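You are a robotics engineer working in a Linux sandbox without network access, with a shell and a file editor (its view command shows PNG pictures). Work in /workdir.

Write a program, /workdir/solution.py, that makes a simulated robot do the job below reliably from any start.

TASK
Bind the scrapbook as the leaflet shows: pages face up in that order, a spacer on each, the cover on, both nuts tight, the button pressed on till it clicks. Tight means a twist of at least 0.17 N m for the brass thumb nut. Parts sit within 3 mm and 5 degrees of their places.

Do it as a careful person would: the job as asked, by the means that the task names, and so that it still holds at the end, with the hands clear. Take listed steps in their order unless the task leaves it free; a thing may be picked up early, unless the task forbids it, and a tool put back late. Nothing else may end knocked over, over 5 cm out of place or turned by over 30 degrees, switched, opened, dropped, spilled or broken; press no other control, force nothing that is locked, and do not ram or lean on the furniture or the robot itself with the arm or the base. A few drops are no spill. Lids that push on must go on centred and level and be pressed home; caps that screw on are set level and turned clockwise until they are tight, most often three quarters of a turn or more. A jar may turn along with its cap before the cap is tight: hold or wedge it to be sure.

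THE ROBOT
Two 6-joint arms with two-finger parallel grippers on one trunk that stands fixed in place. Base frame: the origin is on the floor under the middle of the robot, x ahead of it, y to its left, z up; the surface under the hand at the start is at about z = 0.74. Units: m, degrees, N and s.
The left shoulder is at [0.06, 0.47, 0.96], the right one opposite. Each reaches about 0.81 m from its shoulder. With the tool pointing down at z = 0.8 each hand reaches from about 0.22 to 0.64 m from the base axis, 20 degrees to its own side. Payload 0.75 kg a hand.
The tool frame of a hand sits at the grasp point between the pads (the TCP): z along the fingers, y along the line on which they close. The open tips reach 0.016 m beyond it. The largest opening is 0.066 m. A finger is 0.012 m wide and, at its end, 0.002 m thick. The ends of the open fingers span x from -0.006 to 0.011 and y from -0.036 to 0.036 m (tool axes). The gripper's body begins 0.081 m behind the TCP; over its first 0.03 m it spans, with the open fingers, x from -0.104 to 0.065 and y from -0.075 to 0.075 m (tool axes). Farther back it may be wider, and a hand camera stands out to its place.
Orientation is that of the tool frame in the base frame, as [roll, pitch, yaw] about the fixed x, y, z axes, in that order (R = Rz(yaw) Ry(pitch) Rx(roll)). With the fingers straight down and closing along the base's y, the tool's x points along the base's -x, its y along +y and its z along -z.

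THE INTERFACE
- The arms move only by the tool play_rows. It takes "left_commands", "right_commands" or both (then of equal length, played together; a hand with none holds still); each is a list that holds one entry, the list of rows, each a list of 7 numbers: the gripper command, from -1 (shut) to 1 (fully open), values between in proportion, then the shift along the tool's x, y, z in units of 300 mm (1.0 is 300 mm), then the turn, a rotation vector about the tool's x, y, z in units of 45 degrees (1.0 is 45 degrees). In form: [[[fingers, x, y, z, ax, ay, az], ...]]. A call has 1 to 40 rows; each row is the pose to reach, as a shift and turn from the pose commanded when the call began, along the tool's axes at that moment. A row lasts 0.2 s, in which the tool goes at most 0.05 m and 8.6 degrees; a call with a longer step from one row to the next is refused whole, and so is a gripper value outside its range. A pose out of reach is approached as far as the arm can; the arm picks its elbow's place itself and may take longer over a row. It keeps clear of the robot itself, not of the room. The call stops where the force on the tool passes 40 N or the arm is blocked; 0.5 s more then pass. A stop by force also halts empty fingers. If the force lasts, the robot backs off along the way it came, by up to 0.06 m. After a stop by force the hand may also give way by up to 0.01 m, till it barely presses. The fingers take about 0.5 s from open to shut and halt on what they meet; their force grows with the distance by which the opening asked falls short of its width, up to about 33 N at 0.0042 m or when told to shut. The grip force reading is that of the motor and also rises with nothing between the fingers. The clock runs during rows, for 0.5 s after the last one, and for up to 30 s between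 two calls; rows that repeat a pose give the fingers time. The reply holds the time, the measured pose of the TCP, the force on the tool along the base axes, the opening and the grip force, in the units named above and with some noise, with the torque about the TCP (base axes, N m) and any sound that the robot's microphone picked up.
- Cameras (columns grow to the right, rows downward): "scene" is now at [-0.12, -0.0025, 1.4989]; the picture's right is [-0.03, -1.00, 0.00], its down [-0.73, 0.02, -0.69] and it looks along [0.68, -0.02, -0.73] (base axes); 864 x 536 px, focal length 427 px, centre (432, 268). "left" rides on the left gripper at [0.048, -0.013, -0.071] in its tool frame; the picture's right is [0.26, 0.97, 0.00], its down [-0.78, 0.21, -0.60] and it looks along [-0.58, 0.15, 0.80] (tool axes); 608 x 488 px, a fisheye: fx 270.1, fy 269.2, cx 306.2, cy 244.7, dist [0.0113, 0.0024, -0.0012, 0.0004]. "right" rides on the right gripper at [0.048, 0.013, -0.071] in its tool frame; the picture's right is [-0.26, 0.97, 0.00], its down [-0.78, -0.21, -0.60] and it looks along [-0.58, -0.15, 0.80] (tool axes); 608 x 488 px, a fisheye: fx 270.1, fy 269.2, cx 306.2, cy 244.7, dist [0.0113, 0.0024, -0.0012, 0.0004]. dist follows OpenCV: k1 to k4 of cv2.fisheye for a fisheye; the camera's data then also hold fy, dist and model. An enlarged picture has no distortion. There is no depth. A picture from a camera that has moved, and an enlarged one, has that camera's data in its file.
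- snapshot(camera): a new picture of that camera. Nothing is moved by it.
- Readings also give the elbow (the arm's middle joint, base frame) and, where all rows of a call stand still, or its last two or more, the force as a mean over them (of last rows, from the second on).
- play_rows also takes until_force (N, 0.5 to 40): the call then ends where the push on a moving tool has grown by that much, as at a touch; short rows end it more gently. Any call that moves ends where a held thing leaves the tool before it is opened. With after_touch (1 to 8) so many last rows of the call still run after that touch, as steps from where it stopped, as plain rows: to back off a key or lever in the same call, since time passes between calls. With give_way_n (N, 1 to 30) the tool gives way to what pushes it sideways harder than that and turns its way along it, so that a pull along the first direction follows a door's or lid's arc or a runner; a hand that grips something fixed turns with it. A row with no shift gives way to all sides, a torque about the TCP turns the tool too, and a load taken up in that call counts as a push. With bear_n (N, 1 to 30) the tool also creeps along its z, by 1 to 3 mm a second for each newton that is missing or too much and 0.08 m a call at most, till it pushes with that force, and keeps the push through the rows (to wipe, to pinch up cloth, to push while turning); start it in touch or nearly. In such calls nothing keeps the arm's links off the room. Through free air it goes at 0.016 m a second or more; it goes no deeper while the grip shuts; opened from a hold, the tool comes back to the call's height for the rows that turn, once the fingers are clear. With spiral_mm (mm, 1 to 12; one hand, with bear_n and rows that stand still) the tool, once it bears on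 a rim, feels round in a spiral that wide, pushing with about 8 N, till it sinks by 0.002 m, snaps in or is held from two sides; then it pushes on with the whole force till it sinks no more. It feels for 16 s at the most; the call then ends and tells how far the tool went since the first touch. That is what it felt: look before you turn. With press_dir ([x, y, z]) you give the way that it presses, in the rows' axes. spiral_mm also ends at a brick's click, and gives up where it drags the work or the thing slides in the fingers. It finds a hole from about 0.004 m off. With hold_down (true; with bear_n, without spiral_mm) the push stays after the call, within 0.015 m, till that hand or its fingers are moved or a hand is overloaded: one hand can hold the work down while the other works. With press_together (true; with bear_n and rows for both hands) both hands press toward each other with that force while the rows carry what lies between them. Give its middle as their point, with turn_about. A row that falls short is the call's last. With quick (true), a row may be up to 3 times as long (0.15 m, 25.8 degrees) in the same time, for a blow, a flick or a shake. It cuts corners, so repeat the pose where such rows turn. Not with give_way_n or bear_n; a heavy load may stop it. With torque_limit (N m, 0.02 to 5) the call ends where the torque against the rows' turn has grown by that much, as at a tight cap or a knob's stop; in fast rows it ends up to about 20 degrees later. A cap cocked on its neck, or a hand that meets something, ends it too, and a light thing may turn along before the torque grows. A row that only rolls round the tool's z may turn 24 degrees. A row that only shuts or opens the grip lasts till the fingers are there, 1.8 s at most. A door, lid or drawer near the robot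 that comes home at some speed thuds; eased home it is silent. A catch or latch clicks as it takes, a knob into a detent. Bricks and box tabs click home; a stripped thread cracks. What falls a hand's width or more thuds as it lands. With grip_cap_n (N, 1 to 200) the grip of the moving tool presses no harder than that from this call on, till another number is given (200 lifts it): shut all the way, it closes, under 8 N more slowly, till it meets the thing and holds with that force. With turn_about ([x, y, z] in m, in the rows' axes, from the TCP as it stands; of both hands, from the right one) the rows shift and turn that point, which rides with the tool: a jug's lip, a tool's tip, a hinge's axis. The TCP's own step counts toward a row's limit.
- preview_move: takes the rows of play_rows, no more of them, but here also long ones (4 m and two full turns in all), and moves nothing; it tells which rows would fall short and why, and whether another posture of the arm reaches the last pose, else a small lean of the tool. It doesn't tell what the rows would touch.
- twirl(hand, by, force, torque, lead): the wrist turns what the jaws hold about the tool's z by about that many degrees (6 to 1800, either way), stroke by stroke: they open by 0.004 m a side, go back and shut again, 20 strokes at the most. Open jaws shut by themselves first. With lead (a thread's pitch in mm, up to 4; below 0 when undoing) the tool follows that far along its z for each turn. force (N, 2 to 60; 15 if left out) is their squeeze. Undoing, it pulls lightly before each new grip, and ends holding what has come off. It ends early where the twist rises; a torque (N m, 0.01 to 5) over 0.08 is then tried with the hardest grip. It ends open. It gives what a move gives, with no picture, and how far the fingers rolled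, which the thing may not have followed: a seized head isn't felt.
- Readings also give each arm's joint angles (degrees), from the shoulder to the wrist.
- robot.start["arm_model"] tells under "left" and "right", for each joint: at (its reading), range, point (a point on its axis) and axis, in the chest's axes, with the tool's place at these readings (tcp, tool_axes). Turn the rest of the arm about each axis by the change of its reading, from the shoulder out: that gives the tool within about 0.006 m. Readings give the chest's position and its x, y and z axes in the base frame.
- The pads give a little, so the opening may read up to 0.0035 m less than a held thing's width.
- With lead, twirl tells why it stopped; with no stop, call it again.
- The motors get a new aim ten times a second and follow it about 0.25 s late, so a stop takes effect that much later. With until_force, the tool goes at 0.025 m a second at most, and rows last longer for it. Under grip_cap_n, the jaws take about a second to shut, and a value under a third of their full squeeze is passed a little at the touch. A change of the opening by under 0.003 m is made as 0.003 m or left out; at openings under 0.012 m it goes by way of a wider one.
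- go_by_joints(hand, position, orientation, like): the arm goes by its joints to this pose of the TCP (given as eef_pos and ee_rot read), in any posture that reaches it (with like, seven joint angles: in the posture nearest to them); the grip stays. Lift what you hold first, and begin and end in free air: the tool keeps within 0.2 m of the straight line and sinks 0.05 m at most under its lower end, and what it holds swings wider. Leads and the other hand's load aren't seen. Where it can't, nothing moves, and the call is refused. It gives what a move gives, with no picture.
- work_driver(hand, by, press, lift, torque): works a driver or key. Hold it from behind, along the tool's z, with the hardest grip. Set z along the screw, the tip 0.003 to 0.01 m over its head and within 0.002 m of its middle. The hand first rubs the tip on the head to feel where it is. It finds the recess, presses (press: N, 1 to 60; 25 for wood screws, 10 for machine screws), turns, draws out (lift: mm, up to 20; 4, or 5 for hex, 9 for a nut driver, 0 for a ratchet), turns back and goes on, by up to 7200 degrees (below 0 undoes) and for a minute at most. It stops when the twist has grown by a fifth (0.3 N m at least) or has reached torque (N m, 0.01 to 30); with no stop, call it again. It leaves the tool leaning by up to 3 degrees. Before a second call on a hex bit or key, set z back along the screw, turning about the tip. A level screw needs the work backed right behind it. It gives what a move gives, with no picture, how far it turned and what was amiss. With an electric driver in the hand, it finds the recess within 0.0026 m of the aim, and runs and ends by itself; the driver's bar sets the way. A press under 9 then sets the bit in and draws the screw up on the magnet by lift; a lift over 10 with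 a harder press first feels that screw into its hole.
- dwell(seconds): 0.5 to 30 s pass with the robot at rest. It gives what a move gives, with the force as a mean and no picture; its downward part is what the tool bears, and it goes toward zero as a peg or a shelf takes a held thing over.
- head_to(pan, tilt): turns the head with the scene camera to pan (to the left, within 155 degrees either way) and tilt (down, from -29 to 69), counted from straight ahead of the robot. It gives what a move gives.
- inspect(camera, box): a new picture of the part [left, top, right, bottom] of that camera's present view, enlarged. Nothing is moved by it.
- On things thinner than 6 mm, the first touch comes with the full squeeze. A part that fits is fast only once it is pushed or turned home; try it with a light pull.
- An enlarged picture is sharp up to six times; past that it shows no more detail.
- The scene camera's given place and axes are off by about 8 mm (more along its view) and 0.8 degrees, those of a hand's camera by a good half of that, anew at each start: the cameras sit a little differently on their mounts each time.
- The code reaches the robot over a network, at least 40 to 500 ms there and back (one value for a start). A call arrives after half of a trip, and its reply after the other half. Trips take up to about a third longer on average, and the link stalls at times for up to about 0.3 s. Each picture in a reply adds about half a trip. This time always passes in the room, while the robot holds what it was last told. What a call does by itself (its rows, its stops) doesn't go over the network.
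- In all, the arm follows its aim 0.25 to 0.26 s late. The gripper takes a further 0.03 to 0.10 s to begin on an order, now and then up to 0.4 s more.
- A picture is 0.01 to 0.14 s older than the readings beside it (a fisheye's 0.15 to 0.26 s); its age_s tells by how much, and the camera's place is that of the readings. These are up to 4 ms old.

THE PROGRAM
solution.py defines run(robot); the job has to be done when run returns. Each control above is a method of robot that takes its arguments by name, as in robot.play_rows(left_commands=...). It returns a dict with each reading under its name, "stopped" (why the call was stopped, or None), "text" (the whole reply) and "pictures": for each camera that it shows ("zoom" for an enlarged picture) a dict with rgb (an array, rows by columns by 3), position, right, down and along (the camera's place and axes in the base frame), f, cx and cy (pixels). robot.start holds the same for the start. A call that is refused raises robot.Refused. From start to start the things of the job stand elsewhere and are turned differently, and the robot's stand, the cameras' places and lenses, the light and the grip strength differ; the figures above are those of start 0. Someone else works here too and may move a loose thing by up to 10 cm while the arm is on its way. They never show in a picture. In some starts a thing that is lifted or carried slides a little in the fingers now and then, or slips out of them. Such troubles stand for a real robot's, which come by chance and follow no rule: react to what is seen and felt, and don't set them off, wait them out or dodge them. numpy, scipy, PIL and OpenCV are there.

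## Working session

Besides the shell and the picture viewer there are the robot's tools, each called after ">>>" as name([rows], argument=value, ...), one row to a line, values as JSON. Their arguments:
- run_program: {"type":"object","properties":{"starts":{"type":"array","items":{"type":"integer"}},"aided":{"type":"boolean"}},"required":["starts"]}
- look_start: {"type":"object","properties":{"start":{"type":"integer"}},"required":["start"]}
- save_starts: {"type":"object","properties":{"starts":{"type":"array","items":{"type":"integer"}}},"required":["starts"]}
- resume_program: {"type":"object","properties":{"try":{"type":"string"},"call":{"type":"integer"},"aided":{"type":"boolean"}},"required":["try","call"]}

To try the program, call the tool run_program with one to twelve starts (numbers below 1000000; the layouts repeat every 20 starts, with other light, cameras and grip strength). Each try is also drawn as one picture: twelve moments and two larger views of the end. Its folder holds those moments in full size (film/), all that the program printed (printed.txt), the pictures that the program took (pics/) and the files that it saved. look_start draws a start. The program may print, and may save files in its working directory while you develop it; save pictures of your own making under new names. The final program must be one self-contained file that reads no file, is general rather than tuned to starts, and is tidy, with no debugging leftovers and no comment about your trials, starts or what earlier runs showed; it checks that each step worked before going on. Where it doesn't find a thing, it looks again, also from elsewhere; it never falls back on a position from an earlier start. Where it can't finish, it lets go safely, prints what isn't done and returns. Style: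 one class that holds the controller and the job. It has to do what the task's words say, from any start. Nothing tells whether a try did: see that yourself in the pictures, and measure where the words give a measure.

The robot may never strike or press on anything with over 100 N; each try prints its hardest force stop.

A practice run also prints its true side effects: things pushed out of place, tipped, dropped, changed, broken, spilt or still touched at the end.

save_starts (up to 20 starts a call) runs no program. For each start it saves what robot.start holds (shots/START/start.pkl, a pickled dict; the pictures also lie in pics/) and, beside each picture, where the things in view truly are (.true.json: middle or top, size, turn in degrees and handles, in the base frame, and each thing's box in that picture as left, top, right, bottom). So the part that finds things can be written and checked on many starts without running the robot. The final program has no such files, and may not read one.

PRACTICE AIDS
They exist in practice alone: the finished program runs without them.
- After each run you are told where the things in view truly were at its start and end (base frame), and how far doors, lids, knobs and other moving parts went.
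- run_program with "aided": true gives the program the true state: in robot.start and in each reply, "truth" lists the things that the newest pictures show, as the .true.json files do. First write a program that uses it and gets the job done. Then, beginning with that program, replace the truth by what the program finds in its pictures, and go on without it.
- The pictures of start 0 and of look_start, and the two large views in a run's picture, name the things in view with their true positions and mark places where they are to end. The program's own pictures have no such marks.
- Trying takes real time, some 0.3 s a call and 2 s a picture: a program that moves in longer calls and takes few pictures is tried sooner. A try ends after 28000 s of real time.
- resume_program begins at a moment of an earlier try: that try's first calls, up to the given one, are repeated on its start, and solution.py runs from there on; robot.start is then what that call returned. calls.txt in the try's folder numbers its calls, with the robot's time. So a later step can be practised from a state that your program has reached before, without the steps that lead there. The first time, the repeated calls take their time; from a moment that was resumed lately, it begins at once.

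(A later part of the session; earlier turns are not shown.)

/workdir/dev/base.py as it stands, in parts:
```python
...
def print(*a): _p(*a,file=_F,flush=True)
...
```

View /tmp/ev_a.png

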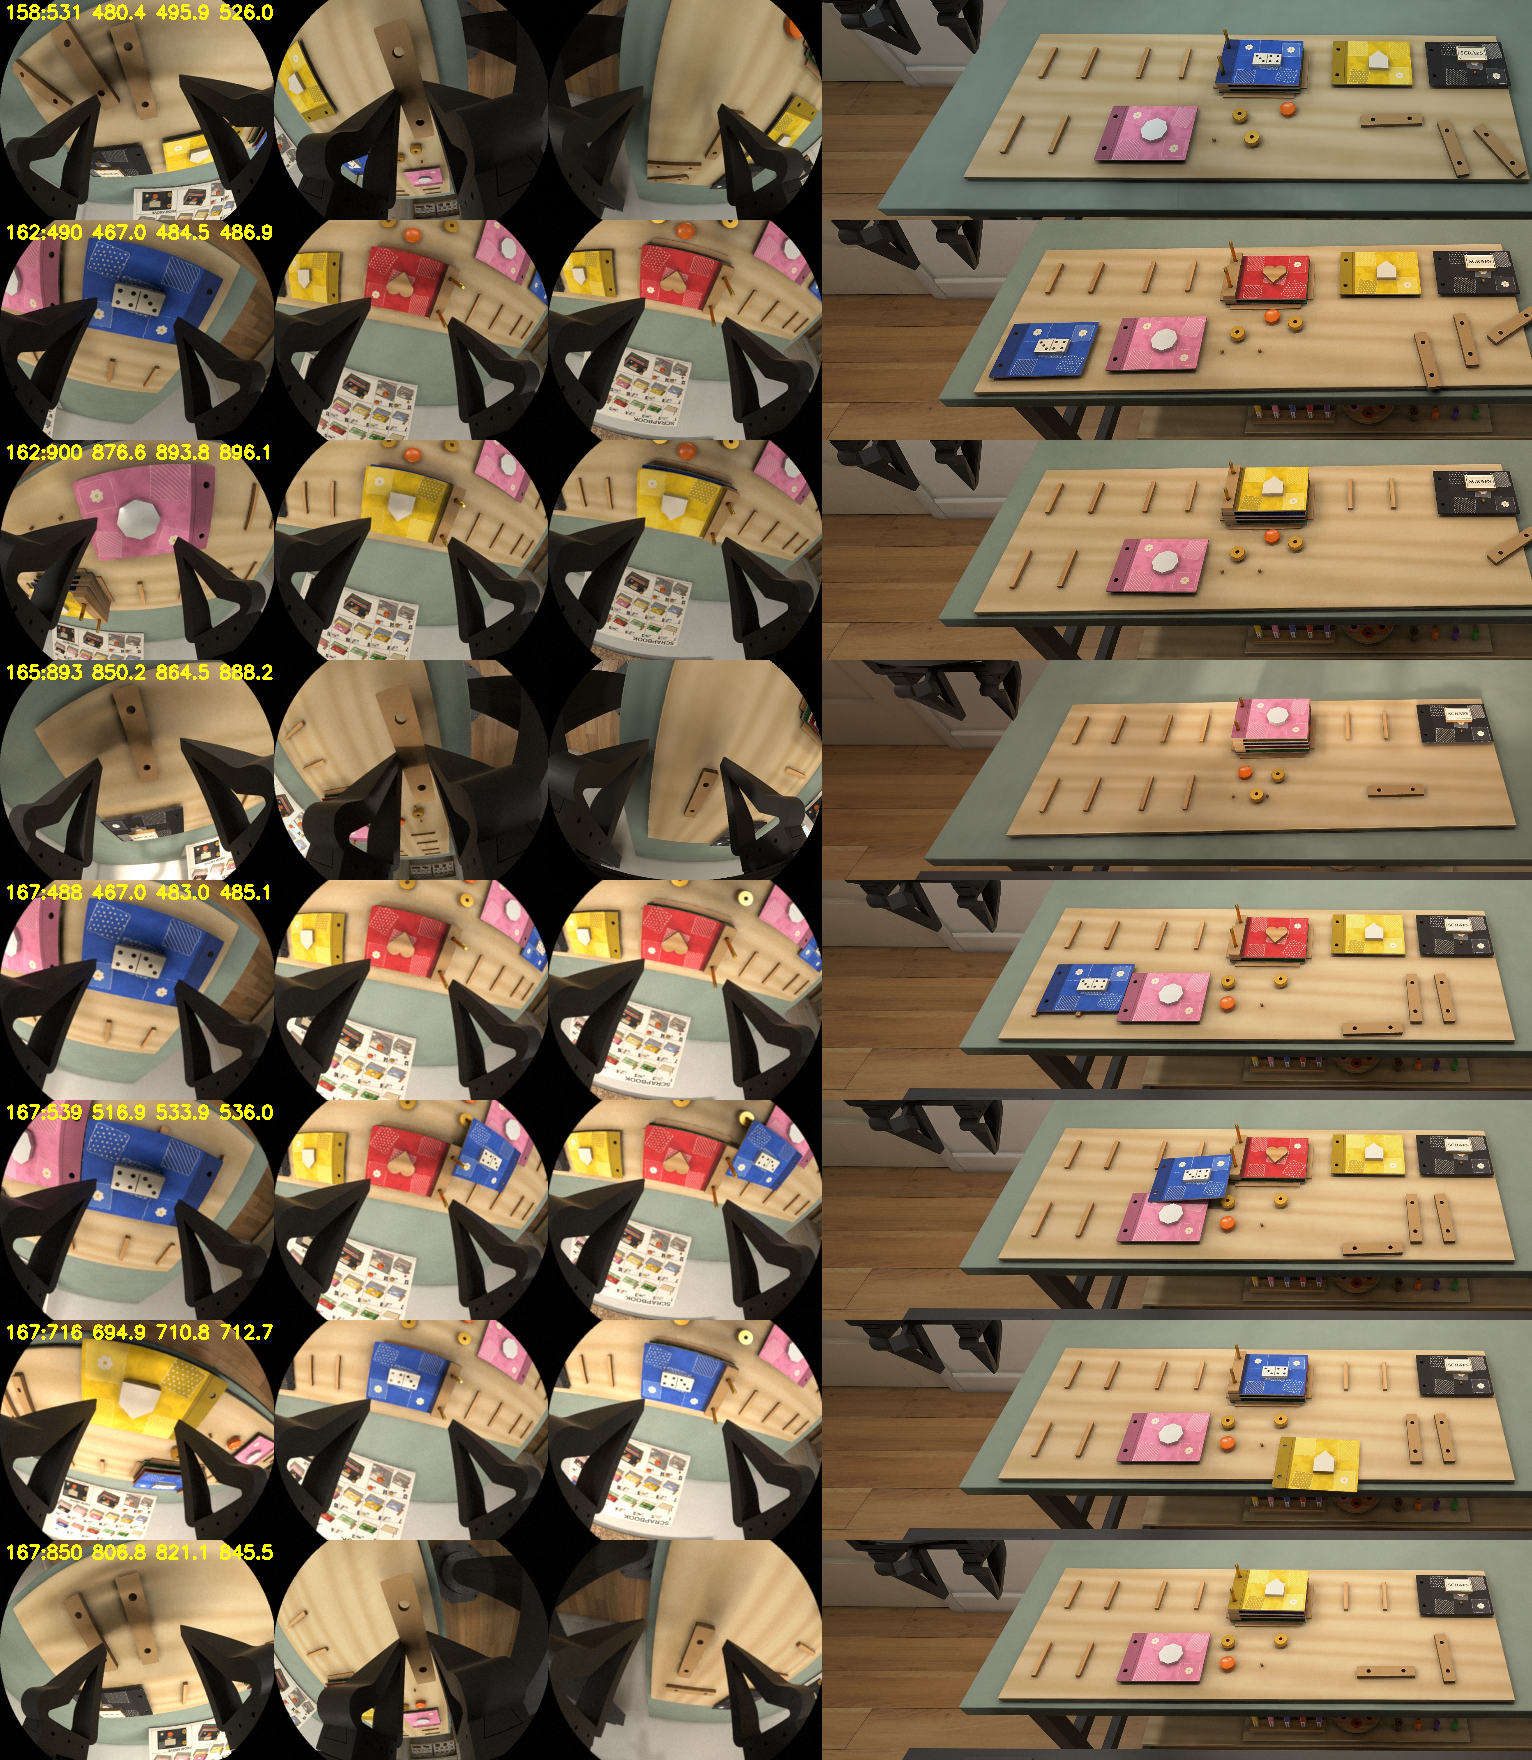

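View /tmp/ev_b.png

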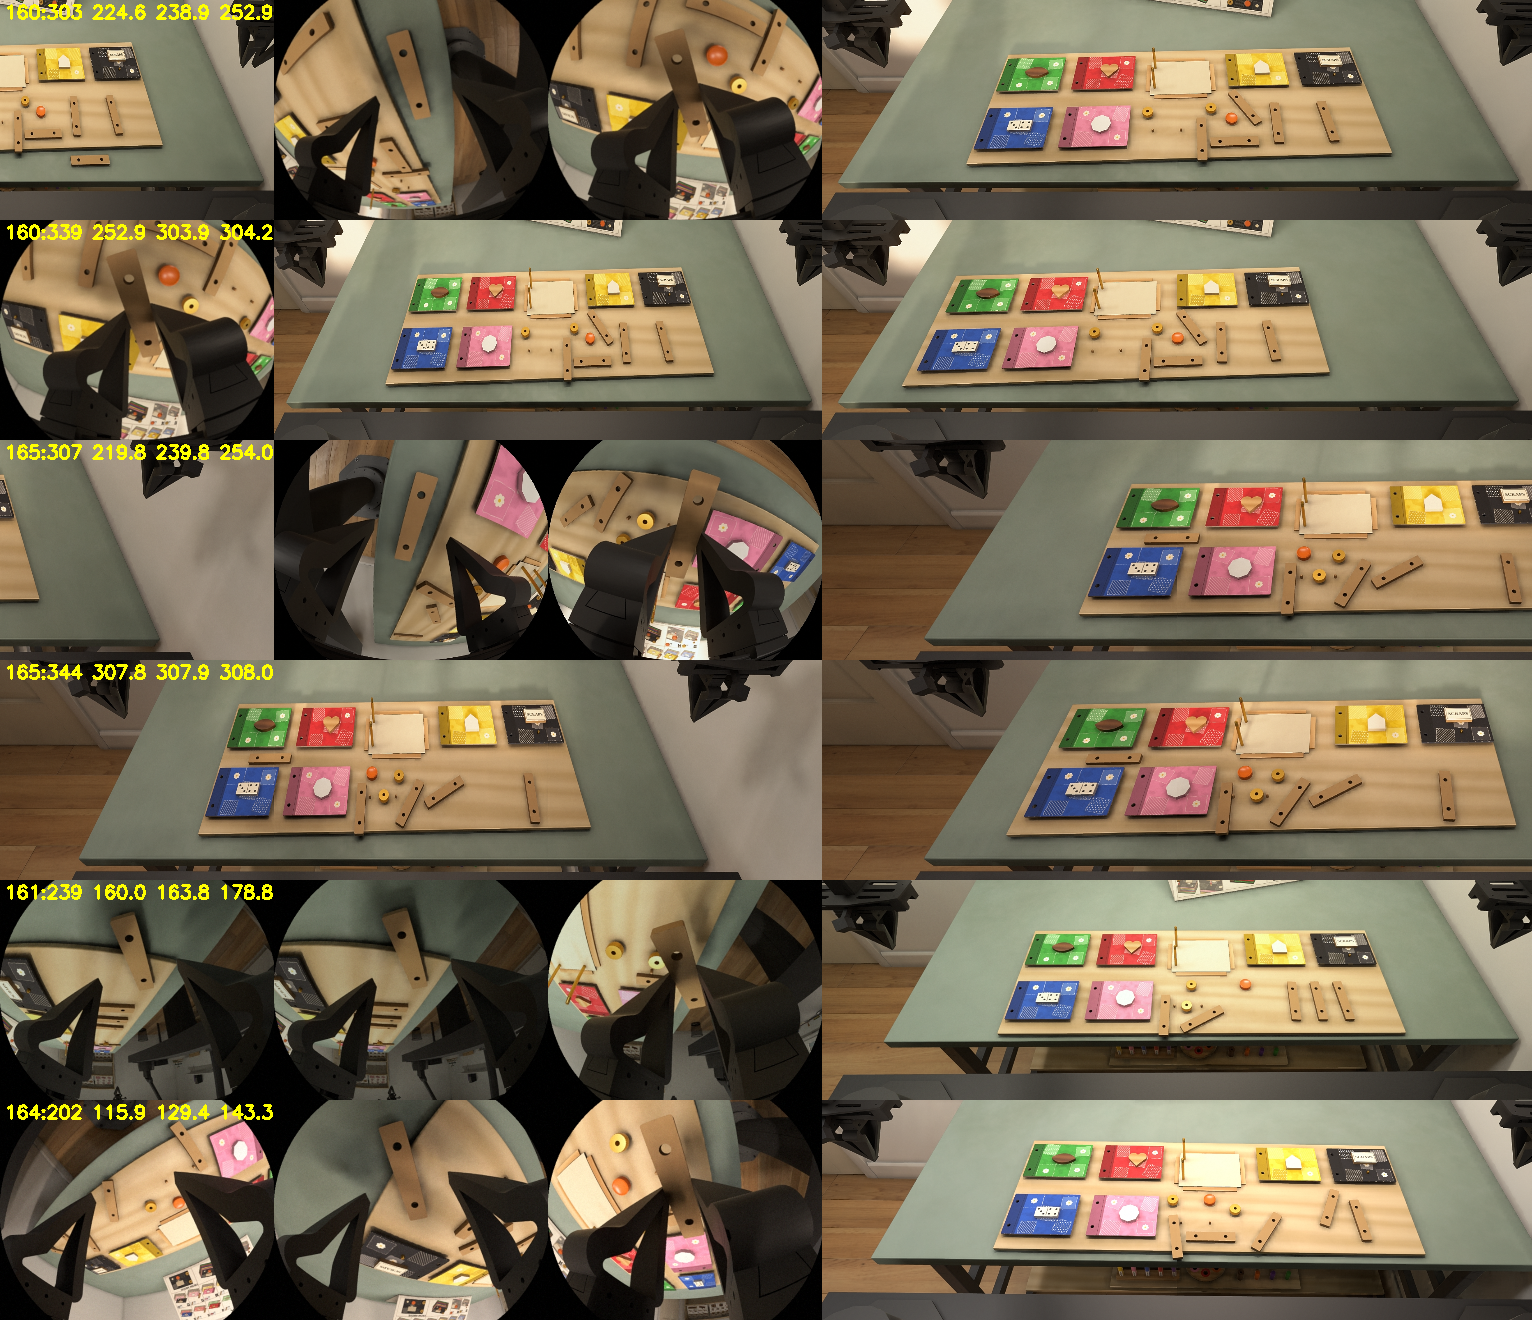

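```bash
cd /workdir && awk '$2>845 && $2<915' runs/043_start165/calls.txt; ls runs/043_start165 | head; grep -n "    def " solution.py
```

```text
498 846.9 s play_rows
499 849.3 s play_rows
500 850.1 s play_rows
501 850.2 s snapshot
502 852.3 s play_rows
503 853.9 s play_rows
504 855.2 s play_rows
505 856.3 s play_rows
506 857.9 s play_rows
507 859.0 s play_rows
508 864.4 s play_rows
509 864.5 s snapshot
510 866.8 s play_rows
511 869.2 s play_rows
512 870.9 s play_rows
513 872.2 s play_rows
514 873.2 s play_rows
515 874.8 s play_rows
516 876.4 s play_rows
517 881.3 s play_rows
518 885.1 s play_rows
519 887.3 s play_rows
520 888.1 s play_rows
521 888.2 s snapshot
522 893.4 s play_rows
523 893.5 s inspect
524 893.6 s inspect
525 893.8 s inspect
526 901.0 s play_rows
527 903.2 s play_rows
528 904.0 s play_rows
529 904.1 s snapshot
530 905.8 s play_rows
531 907.4 s play_rows
532 908.8 s play_rows
533 909.7 s play_rows
534 911.3 s play_rows
535 912.5 s play_rows
calls.txt
film
film.png
pics
printed.txt
solution.py
608:    def misses(state, start):
627:    def best(guesses, spread, tries):
637:    def snugly(_):
640:    def loosely(at):
787:    def misfit(order):
840:    def misses(state):
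1051:    def __init__(self, robot):
1069:    def note(self, reply):
1079:    def row(opening, twist):
1082:    def play(self, *paths, hold=3, **options):
1115:    def aim_at(arm, q):
1119:    def aim_for(self, arm, goal):
1123:    def tool(arm):
1127:    def slipped(arm):
1130:    def way_to(self, arm, goal):
1141:    def travel(self, arm, goal, hold=3):
1145:    def park(self, *arms):
1151:    def miss(self, arm, goal, point):
1156:    def settle(self, arm, goal, point=(0, 0, 0), within=0.0008, rounds=7):
1174:    def lower(self, arm, goal, point=(0, 0, 0), stride=0.015, play=0.0):
1188:    def set_grip(self, arm, opening, **options):
1194:    def hand_view(self, arm):
1200:    def enlarged(self, corner, size):
1203:    def scene_view(self):
1215:    def aim_head(self):
1220:    def survey(self):
1238:    def is_fitted(self, view, kind, at):
1244:    def parts_in(self, view):
1258:    def seek(self, kind):
1271:    def read_leaflet(self, view):
1285:    def calibrate_arms(self):
1300:    def boxes(self, but=None):
1302:        def standing(x, y, size, height):
1314:    def sight(self, view, kind, at):
1324:    def come_over(self, arm, goal):
1330:    def reach_for(self, grasp, kind, listed):
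1359:    def take(self, grasp, kind, listed):
1375:    def let_go(self, arm, opening):
1380:    def check_load(self, arm):
1395:    def carrying(arm, at):
1399:    def free_place(self, grasp, kind, listed, anywhere, shun=None):
1426:    def lay_down(self, arm, at):
1439:    def put_back(self, arm):
1445:    def choose(self, kind, poses, seats=()):
1454:    def topple(self, at):
1472:    def pushes(self, kind, at):
1489:    def nudge(self, arm, path):
1501:    def improve(self, kind, at, anywhere=False):
1526:    def small_parts(self):
1529:    def fallen(self, kind):
1534:    def fetch(self, kind, seats):
1552:    def touch_end(self, arm):
1568:    def leave_end(self, arm):
1573:    def loaded_aim(self, arm, goal, stride):
1580:    def push_board(self, distance):
1590:    def draw_board(self, distance):
1609:    def slide_board(self, axis, place):
1619:    def gather(self):
1635:    def measure_book(self):
1655:    def locate_book(self):
1661:    def take_stock(self):
1668:    def hover(self, at):
1682:    def slip_over(self, tips, depth):
1699:    def in_place(self, kind, at):
1713:    def bring(self, kind, seats, pins):
1729:    def thread(self, kind, seats):
1743:    def add_sheet(self, name):
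1749:    def add_spacer(self):
1758:    def straddle(self, seat, pad, depth=BITE):
1769:    def sag(self, seat):
1773:    def run_down(self, seat):
1791:    def tighten(self, seat):
1798:        def twist_after(turn):
1813:    def screw_down(self, seat):
1819:    def screw_on(self):
1839:    def find_stud(self):
1850:    def clicked(self):
1853:    def press_down(self):
1863:    def press_button(self):
1885:    def prepare(self):
1900:    def assemble(self):
1908:    def clear_up(self):
1917:    def attempt(self, *stages):
1924:    def bind(self):
```

```bash
cd /workdir && sed -n 1045,1934p solution.py | sed -n 1,60p; echo ...; sed -n 1296,1552p solution.py
```

```text
# Jaws that slip on the knurl get their full hold once in so many steps.
FACET = 10
SEARCH = np.array([(0, 0), (0, 0), (0, 1.5), (0, -1.5), (1.5, 0), (-1.5, 0)]) * MM


class Scrapbook:
    def __init__(self, robot):
        self.robot = robot
        self.arms = {hand: new_arm(robot.start, hand) for hand in HANDS}
        self.left, self.right = self.arms['left'], self.arms['right']
        self.heard = ''
        self.note(robot.start)
        for arm in self.arms.values():
            arm.aim = arm.read
        self.scene = self.board = self.book = self.home = None
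        self.parts, self.risers, self.order, self.faults = {}, [], (), []
        # In the book's frame: the height of the stack and of its top sheet, and the small parts fitted on that sheet.
        self.stack, self.face, self.fitted = 0.001, 0.0, []
        self.wanted = dict.fromkeys(SHEETS, 1) | {'spacer': len(PAGES), 'nut': 2, 'button': 1}
        # The room that a grasp must have to spare. It grows while the hand meets something on its way down.
        self.caution = 0.0

    # ------------------------------------------------------------ moving

    def note(self, reply):
        self.reply = reply
        self.heard += str(reply.get('heard', ''))
        for hand, arm in self.arms.items():
            arm.read = read_pose(reply, hand)
            arm.q = solve(arm, arm.read, np.radians(reply[hand + '_joint angles'])[JOINTS])
            arm.gap = reply[hand + '_finger_gap']
            arm.force = np.array(reply.get(hand + '_mean force', reply[hand + '_wrist_force']))

    @staticmethod
    def row(opening, twist):
        return [2 * opening / OPEN - 1, *map(float, np.divide(twist, ROW))]

    def play(self, *paths, hold=3, **options):
        """Plays (arm, legs) paths together; a leg is an aim and the longest step to it.

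        False if it was stopped or fell short. The robot then takes the pose it has got to as its aim.
        """
        tracks = []
        for arm, legs in paths:
            track = [arm.aim]
            for aim, pace in legs:
                aim = within_reach(arm, aim)
                change = twist_of(inverse(track[-1]) @ aim)
                swing = (20 if np.abs(change[:5]).max() < 1e-9 else 8) * DEG
                count = int(np.ceil(max(np.linalg.norm(change[:3]) / pace, np.linalg.norm(change[3:]) / swing) - 1e-6))
                track += [between(track[-1], aim, (k + 1) / count) for k in range(count)]
            tracks.append(track[1:] or track)
        length = max(map(len, tracks)) + hold
        tracks = [track + track[-1:] * (length - len(track)) for track in tracks]
        for first in range(0, length, 40):
            rows = {arm.hand + '_commands': [[self.row(arm.opening, twist_of(inverse(arm.aim) @ aim))
                                              for aim in track[first:first + 40]]]
                    for (arm, _), track in zip(paths, tracks)}
            self.note(self.robot.play_rows(**rows, **options))
            for (arm, _), track in zip(paths, tracks):
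...
            self.park(arm)

    # ------------------------------------------------------------ taking and laying down

    def boxes(self, but=None):
        """What a hand or a part must keep clear of. The board and the table are set a little lower than they are."""
        def standing(x, y, size, height):
            return self.book @ pose((x, y, height / 2 - 0.003)), (*size, height + 0.004)
        parts = [(kind, at) for kind, poses in self.parts.items() for at in poses if at is not but]
        parts += [(kind, self.book @ seat) for kind, seat in self.fitted]
        sheets = [at for kind, at in parts if kind in SHEETS] + [self.book @ pose((0, 0, self.face))] * (self.face > 0)
        boxes = [STAND, (pose((0.5, 0, TABLE_TOP - 0.053)), (1, 2, 0.1)), (self.board @ pose((0, 0, -0.0085)), BOARD),
                 standing(0, 0, RAILS, 0.001), standing(0, 0, SHEET[:2], self.face)]
        boxes += [standing(SPINE, y, (0.01, 0.01), POST_TOP) for y in (-HOLE_OFFSET, HOLE_OFFSET)]
        boxes += [(self.board @ pose((*peg, 0.004)), (0.005, 0.005, 0.008)) for peg in PEGS]
        boxes += [(self.board @ risers @ frame, size) for risers in self.risers for frame, size in RISERS]
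        return boxes + [box_of(*part) for part in parts] + [(at @ DECORATION[0], DECORATION[1]) for at in sheets]

    def sight(self, view, kind, at):
        """The pose of a part that should lie about there, or None."""
        near = {'spacer': spread_of(2.5, 2, 1.5, 2)} | dict.fromkeys(ROUND, spread_of(3, 0.7, 0.7, 0))
        found = fit(view, MODELS[kind], at, near.get(kind, spread_of(2.5, 1.5, 1, 2)))
        if found.share < 0.75 or tilt_of(at) > 6 * DEG:
            guesses = [at @ pose(turn=(roll * DEG, 0, 0)) for roll in ((0, -12, 12) if kind == 'spacer' else (0,))]
            other = best_fit(view, MODELS[kind], guesses, spread_of(4, 5, 7, 3 * (kind not in ROUND)), 100)
            found = other if other.share > max(0.7, found.share + 0.06) else found
        return found.at if found.share > 0.6 and found.count > 30 else None

    def come_over(self, arm, goal):
        """Brings the open hand to a little above the goal, with the other hand out of the way."""
        self.park(self.right if arm is self.left else self.left)
        arm.opening = OPEN
        self.travel(arm, shifted(goal, z=OVERHEAD), hold=0)

    def reach_for(self, grasp, kind, listed):
        """Brings the open fingers down round the part, checking its place on the way. Gives its pose, or None.

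        Where the part is there but the hand has no room, the list keeps what was seen and the caution grows.
        """
        arm, at = grasp.arm, listed
        self.come_over(arm, at @ grasp.grip)
        for _ in range(4):
            planned = at @ grasp.grip
            off = self.settle(arm, shifted(planned, z=0.028), within=0.001 if kind == 'nut' else 0.0015)
            if self.reply['stopped']:
                break
            self.play((arm, []), hold=0)
            at = self.sight(self.hand_view(arm), kind, at)
            if at is None:
                return None
            listed[:] = at = levelled(at)
            change = twist_of(inverse(planned) @ at @ grasp.grip)
            if clearance(carry(at @ grasp.grip, hand_points(grasp.opening)), self.boxes(but=listed)) < -0.003:
                break
            if off < 0.003 and np.linalg.norm(change[:2]) < 0.002 and np.linalg.norm(change[3:]) < 2.5 * DEG:
                self.set_grip(arm, grasp.opening)
                if self.lower(arm, at @ grasp.grip) < 0.003:
                    return at
                break
        self.caution = min(self.caution + 0.004, 0.012)
        self.let_go(arm, arm.opening)
        return None

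    def take(self, grasp, kind, listed):
        """Picks the part up. False where it is not there or did not come along."""
        arm, at = grasp.arm, self.reach_for(grasp, kind, listed)
        if at is None:
            return False
        held = inverse(self.tool(arm)) @ at
        self.set_grip(arm, 0)
        if -0.006 < arm.gap - WIDTHS[kind] < 0.004:
            self.play((arm, [(shifted(arm.aim, z=0.03), 0.01)]), hold=0)
            if arm.gap > EMPTY:
                self.parts[kind] = [other for other in self.parts[kind] if other is not listed]
                arm.load = Record(kind=kind, held=shifted(held, y=-(held @ grasp.grip)[1, 3]), source=at)
                return True
        self.let_go(arm, grasp.opening)
        return False

    def let_go(self, arm, opening):
        arm.load = None
        self.set_grip(arm, opening)
        self.play((arm, [(shifted(arm.aim, z=0.03), 0.01), (shifted(arm.aim, z=0.06), 0.02)]), hold=0)

    def check_load(self, arm):
        """Looks how the part sits in the hand now. False if it has slipped out."""
        if self.slipped(arm):
            arm.load = None
            return False
        view, tool, load = self.hand_view(arm), self.tool(arm), arm.load
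        free = (1, 1, 1, 0.4, 0.4, 0) if load.kind in ROUND else 1
        near, far = (fit(view, MODELS[load.kind], tool @ load.held, spread * free, 80)
                     for spread in (spread_of(1.5, 0.8, 0.7, 1.2), spread_of(4, 4, 6, 6)))
        found = far if far.share > near.share + 0.08 else near
        if found.share > 0.65 and found.count > 25:
            load.held = inverse(tool) @ found.at
        return True

    @staticmethod
    def carrying(arm, at):
        """The tool pose that puts the held part there, and the point in the tool frame that has to be exact."""
        return at @ inverse(arm.load.held), carry(arm.load.held, HOLES[arm.load.kind])

    def free_place(self, grasp, kind, listed, anywhere, shun=None):
        """Where the part can be laid with that grasp so that the left hand gets it best, or None.

        A place that the left hand does not reach counts only if it may go anywhere. A sheet may go on free risers.
        """
        size, rest = BOXES[kind][0], rest_for(kind, grasp.grip)
        level = [flat((x, y, 0), yaw * DEG) @ rest for x in np.arange(-0.12, 0.121, 0.01)
                 for y in np.arange(-0.39, 0.391, 0.01) for yaw in range(0, 360, 30)]
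        raised = [flat(risers[:3, 3], yaw * DEG) for risers in self.risers for yaw in range(0, 360, 30) if kind in SHEETS]
        places = self.board @ np.array(level + raised)
        if shun is not None:
            places = places[np.linalg.norm(places[:, :2, 3] - shun, axis=1) > ROOM]
        cost = strain(grasp.arm, places @ grasp.grip)
        places, cost = places[cost < np.inf], cost[cost < np.inf]
        taking = np.min([strain(self.left, places @ grip) + price + HOP * (not final)
                         for final in (True, False) for grip, price in grasps(kind, final)], axis=0)
        cost += 3 * np.abs(stretch(self.left, places) - 0.36) + np.minimum(taking, 2 if anywhere else np.inf)
        margin = {'spacer': (0.012, 0.03), 'nut': (0.03, 0.03), 'button': (0.03, 0.03)}.get(kind, (0.012, 0.012))
        outline, hand = grid(*np.add(size[:2], margin), count=21), carry(grasp.grip, hand_points(WIDTHS[kind] + 0.01))
        boxes = self.boxes(but=listed)
        for at in places[np.argsort(cost)[:np.isfinite(cost).sum()]]:
            below = carry(flat((*at[:2, 3], max(BOARD_TOP + 0.001, at[2, 3] - rest[2, 3] - 0.0005)), yaw_of(at)), outline)
            if (over(self.board, BOARD, corners_of(box_of(kind, at)), 0.012).all()
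                    and clearance(below, boxes[3:]) > 0 and clearance(carry(at, hand), boxes) > 0.002):
                return at
        return None

    def lay_down(self, arm, at):
        """Lays the held part at that place. False if it was lost on the way."""
        kind = arm.load.kind
        self.travel(arm, self.carrying(arm, shifted(at, z=OVERHEAD))[0])
        if not self.check_load(arm):
            return False
        self.settle(arm, *self.carrying(arm, shifted(at, z=0.028)), within=0.002)
        self.lower(arm, *self.carrying(arm, shifted(at, z=0.001)))
        kept = not self.slipped(arm)
        self.let_go(arm, WIDTHS[kind] + 0.01)
        self.parts[kind].append(at)
        return kept

    def put_back(self, arm):
        """Lays down what the hand holds, if anything: on a free place or else where it came from."""
        if arm.load:
            place = self.free_place(Record(arm=arm, grip=inverse(arm.load.held)), arm.load.kind, None, True)
            self.lay_down(arm, arm.load.source if place is None else place)

    def choose(self, kind, poses, seats=()):
        """The best grasp on one of these parts, counting the hops that it leaves to do, and that part's pose."""
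        setting = min((price + 2 * strain(self.left, seat @ grip)
                       for grip, price in grasps(kind, True) for seat in seats), default=0)
        ways = [(self.left, seats, -setting)] * bool(seats) + [(self.left, (), HOP), (self.right, (), 2 * HOP)]
        choices = [(best_grasp(arm, kind, at, widened(self.boxes(but=at), self.caution), targets), at, hops)
                   for at in poses for arm, targets, hops in ways]
        return min(choices, key=lambda choice: choice[0].cost + choice[2] - 20 * choice[1][1, 3])[:2]

    def topple(self, at):
        """Takes a spacer that stands on edge by its top, tilts it towards the board's middle and lets it fall flat."""
        way = at[:3, 2] * (1, 1, 0) * np.sign(at[:3, 2] @ (self.board - at)[:3, 3])
        above = flat(at[:3, 3] + (0, 0, 0.004), np.arctan2(at[1, 0], at[0, 0]))
        grasp = min((best_grasp(arm, 'spacer', above, self.boxes(but=at)) for arm in self.arms.values()),
                    key=lambda grasp: grasp.cost)
        if grasp.cost == np.inf:
            return
        grasp.grip = inverse(at) @ above @ grasp.grip
        arm, at = grasp.arm, self.reach_for(grasp, 'spacer', at)
        if at is not None:
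            self.set_grip(arm, 0)
            foot = at[:3, 3] - (0, 0, SPACER[1] / 2)
            tilted = pose(foot + (0, 0, 0.004), np.cross((0, 0, 1), way) * 35 * DEG) @ pose(-foot) @ self.tool(arm)
            self.play((arm, [(shifted(arm.aim, z=0.025), 0.01), (self.aim_for(arm, shifted(tilted, z=0.025)), 0.01)]))
            self.lower(arm, tilted)
            self.let_go(arm, 0.022)

    def pushes(self, kind, at):
        """Ways to push a small part, a spacer along its length, to where it can be taken: cost, arm and tool poses."""
        size, boxes, ways = BOXES[kind][0], self.boxes(but=at), []
        for turn, distance in product(range(0, 360, 180 if kind == 'spacer' else 45), (0.03, 0.06, 0.09, 0.12)):
            ahead = flat(box_of(kind, at)[0][:3, 3], np.arctan2(at[1, 0], at[0, 0]) + turn * DEG)
            body = carry(ahead, grid(*size[:2], distance))
            if over(self.board, BOARD, body).all() and clearance(body, boxes[3:]) > -0.002:
                cost = self.choose(kind, [shifted(at, *distance * ahead[:3, 0])])[0].cost + 30 * distance
                for arm, side, lean in product(self.arms.values(), (-1, 1), (0, 12, 24) if cost < np.inf else ()):
                    path = np.array([ahead @ hand_down((x - size[0] / 2, 0, 0), side * np.pi / 2, lean * DEG)
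                                     @ pose((-PAD, 0, -TIP)) for x in np.arange(-0.008, distance, 0.0125)])
                    hand = np.vstack([carry(tool, hand_points(0)) for tool in path])
                    if strain(arm, path).max() < np.inf and clearance(hand, boxes) > -0.001:
                        room = clearance(hand[hand[:, 2] > ahead[2, 3] + 0.02], boxes)
                        ways.append((cost + strain(arm, path).max() + lean / 24 + 1000 * max(0, 0.012 - room), arm, path))
        return ways

    def nudge(self, arm, path):
        """Goes down with the shut fingers to the first of these tool poses, and on through the others."""
        self.come_over(arm, path[0])
        arm.opening = 0
        self.settle(arm, shifted(path[0], z=0.035))
        if self.lower(arm, path[0]) < 0.003:
            for goal in (*path[1:], path[-1]):
                self.play((arm, [(self.loaded_aim(arm, goal, 0.02), 0.005)]), hold=0)
        slack = self.aim_at(arm, arm.q)
        self.play((arm, [(slack, 0.006), (slack @ pose((0, 0, -0.03)), 0.006)]), hold=0)
        self.let_go(arm, 0)

    def improve(self, kind, at, anywhere=False):
        """Lays a part that lies too far or awkwardly somewhere better. False where the parts must be sought anew.

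        Where there is no grasp on it or no room for it, the small part that is most in the way goes first.
        One that is hemmed in by other things is pushed free.
        """
        if kind == 'spacer' and tilt_of(at) > 60 * DEG:
            self.topple(at)
            return False
        hemmed_in = self.choose(kind, [at])[0].cost == np.inf
        spot = at[:2, 3] if hemmed_in else PASSING
        others = [(np.linalg.norm(other[:2, 3] - spot), name, other) for name, other in self.small_parts() if other is not at]
        moves = [(kind, at, anywhere or tilt_of(at) > UPSET, None)]
        moves += [(name, other, True, spot)
                  for distance, name, other in sorted(others, key=lambda other: other[0]) if distance < ROOM]
        for name, part, *terms in moves:
            grasp = self.choose(name, [part])[0]
            place = self.free_place(grasp, name, part, *terms) if grasp.cost < np.inf else None
            if place is not None:
                return self.take(grasp, name, part) and self.lay_down(grasp.arm, place) and tilt_of(place) < DEG
        pushes = self.pushes(kind, at) if hemmed_in and kind not in SHEETS else []
        if pushes:
            self.nudge(*min(pushes, key=lambda push: push[0])[1:])
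        return False

    def small_parts(self):
        return [(kind, at) for kind in ('spacer', *ROUND) for at in self.parts[kind]]

    def fallen(self, kind):
        """The loose parts of that kind that lie on the book or against it."""
        body = grid(*BOXES[kind][0][:2])
        return [at for at in self.parts[kind] if over(self.book, SHEET, carry(at, body), 0.015).any()]

    def fetch(self, kind, seats):
        """Gets a part into the left hand, fit for one of the seats; a fallen one first. Gives that seat."""
        self.caution = 0.0
        for _ in range(15):
            if not self.parts[kind]:
                self.seek(kind)
            caution, (grasp, at) = self.caution, self.choose(kind, self.fallen(kind) or self.parts[kind], seats)
            if grasp.seats and grasp.cost < np.inf:
                if self.take(grasp, kind, at):
                    return min(seats, key=lambda seat: strain(self.left, seat @ grasp.grip))
            elif self.improve(kind, at):
                continue
            if self.caution == caution:
                self.survey()
        raise Unfinished(f'the {NAMES[kind]} could not be picked up')

    # ------------------------------------------------------------ the board

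    def touch_end(self, arm):
```

```bash
cd /workdir && python3 - <<'E'
import glob,cv2,numpy as np
rows=[]
for s,t in (('158',531),('165',893),('167',850)):
    run=f'runs/043_start{s}';C=[l.split() for l in open(run+'/calls.txt') if l[0].isdigit()]
    shots=[c for c in C if c[3] in('snapshot','inspect')];P=[f for f in sorted(glob.glob(run+'/pics/*.png'),key=lambda f:int(f.split('/')[-1].split('_')[0])) if not f.split('/')[-1].startswith('000')]
    k=[i for i,c in enumerate(shots) if c[3]=='inspect' and int(float(c[1]))==t][0]
    n=[i for i in range(k,k+6) if shots[i][3]=='snapshot'][0]
    print([P[i] for i in (k-2,k-1,n)])
    rows.append(np.hstack([cv2.resize(cv2.imread(P[i]),(500,400)) for i in (k-2,k-1,n)]))
cv2.imwrite('/tmp/sp.png',np.vstack(rows))
E
```

```text
['runs/043_start158/pics/321_right.png', 'runs/043_start158/pics/336_left.png', 'runs/043_start158/pics/346_left.png']
['runs/043_start165/pics/560_right.png', 'runs/043_start165/pics/572_left.png', 'runs/043_start165/pics/581_left.png']
['runs/043_start167/pics/533_right.png', 'runs/043_start167/pics/546_left.png', 'runs/043_start167/pics/554_left.png']
```

View /tmp/sp.png

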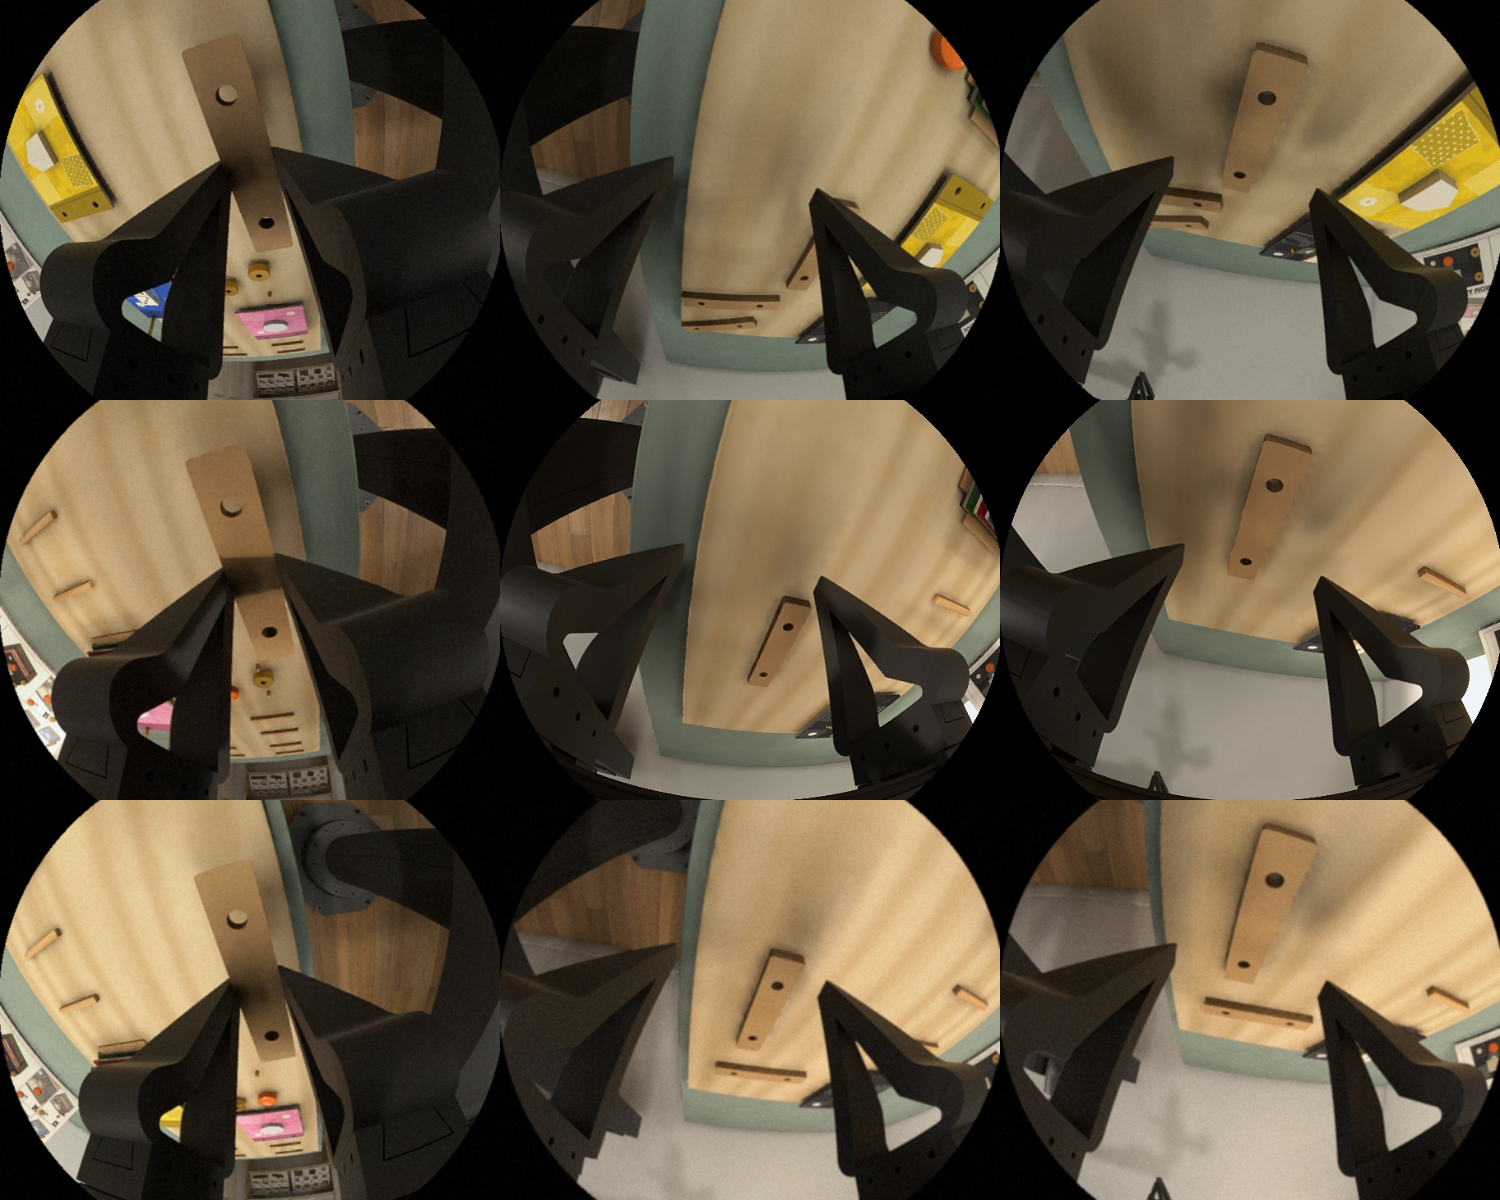

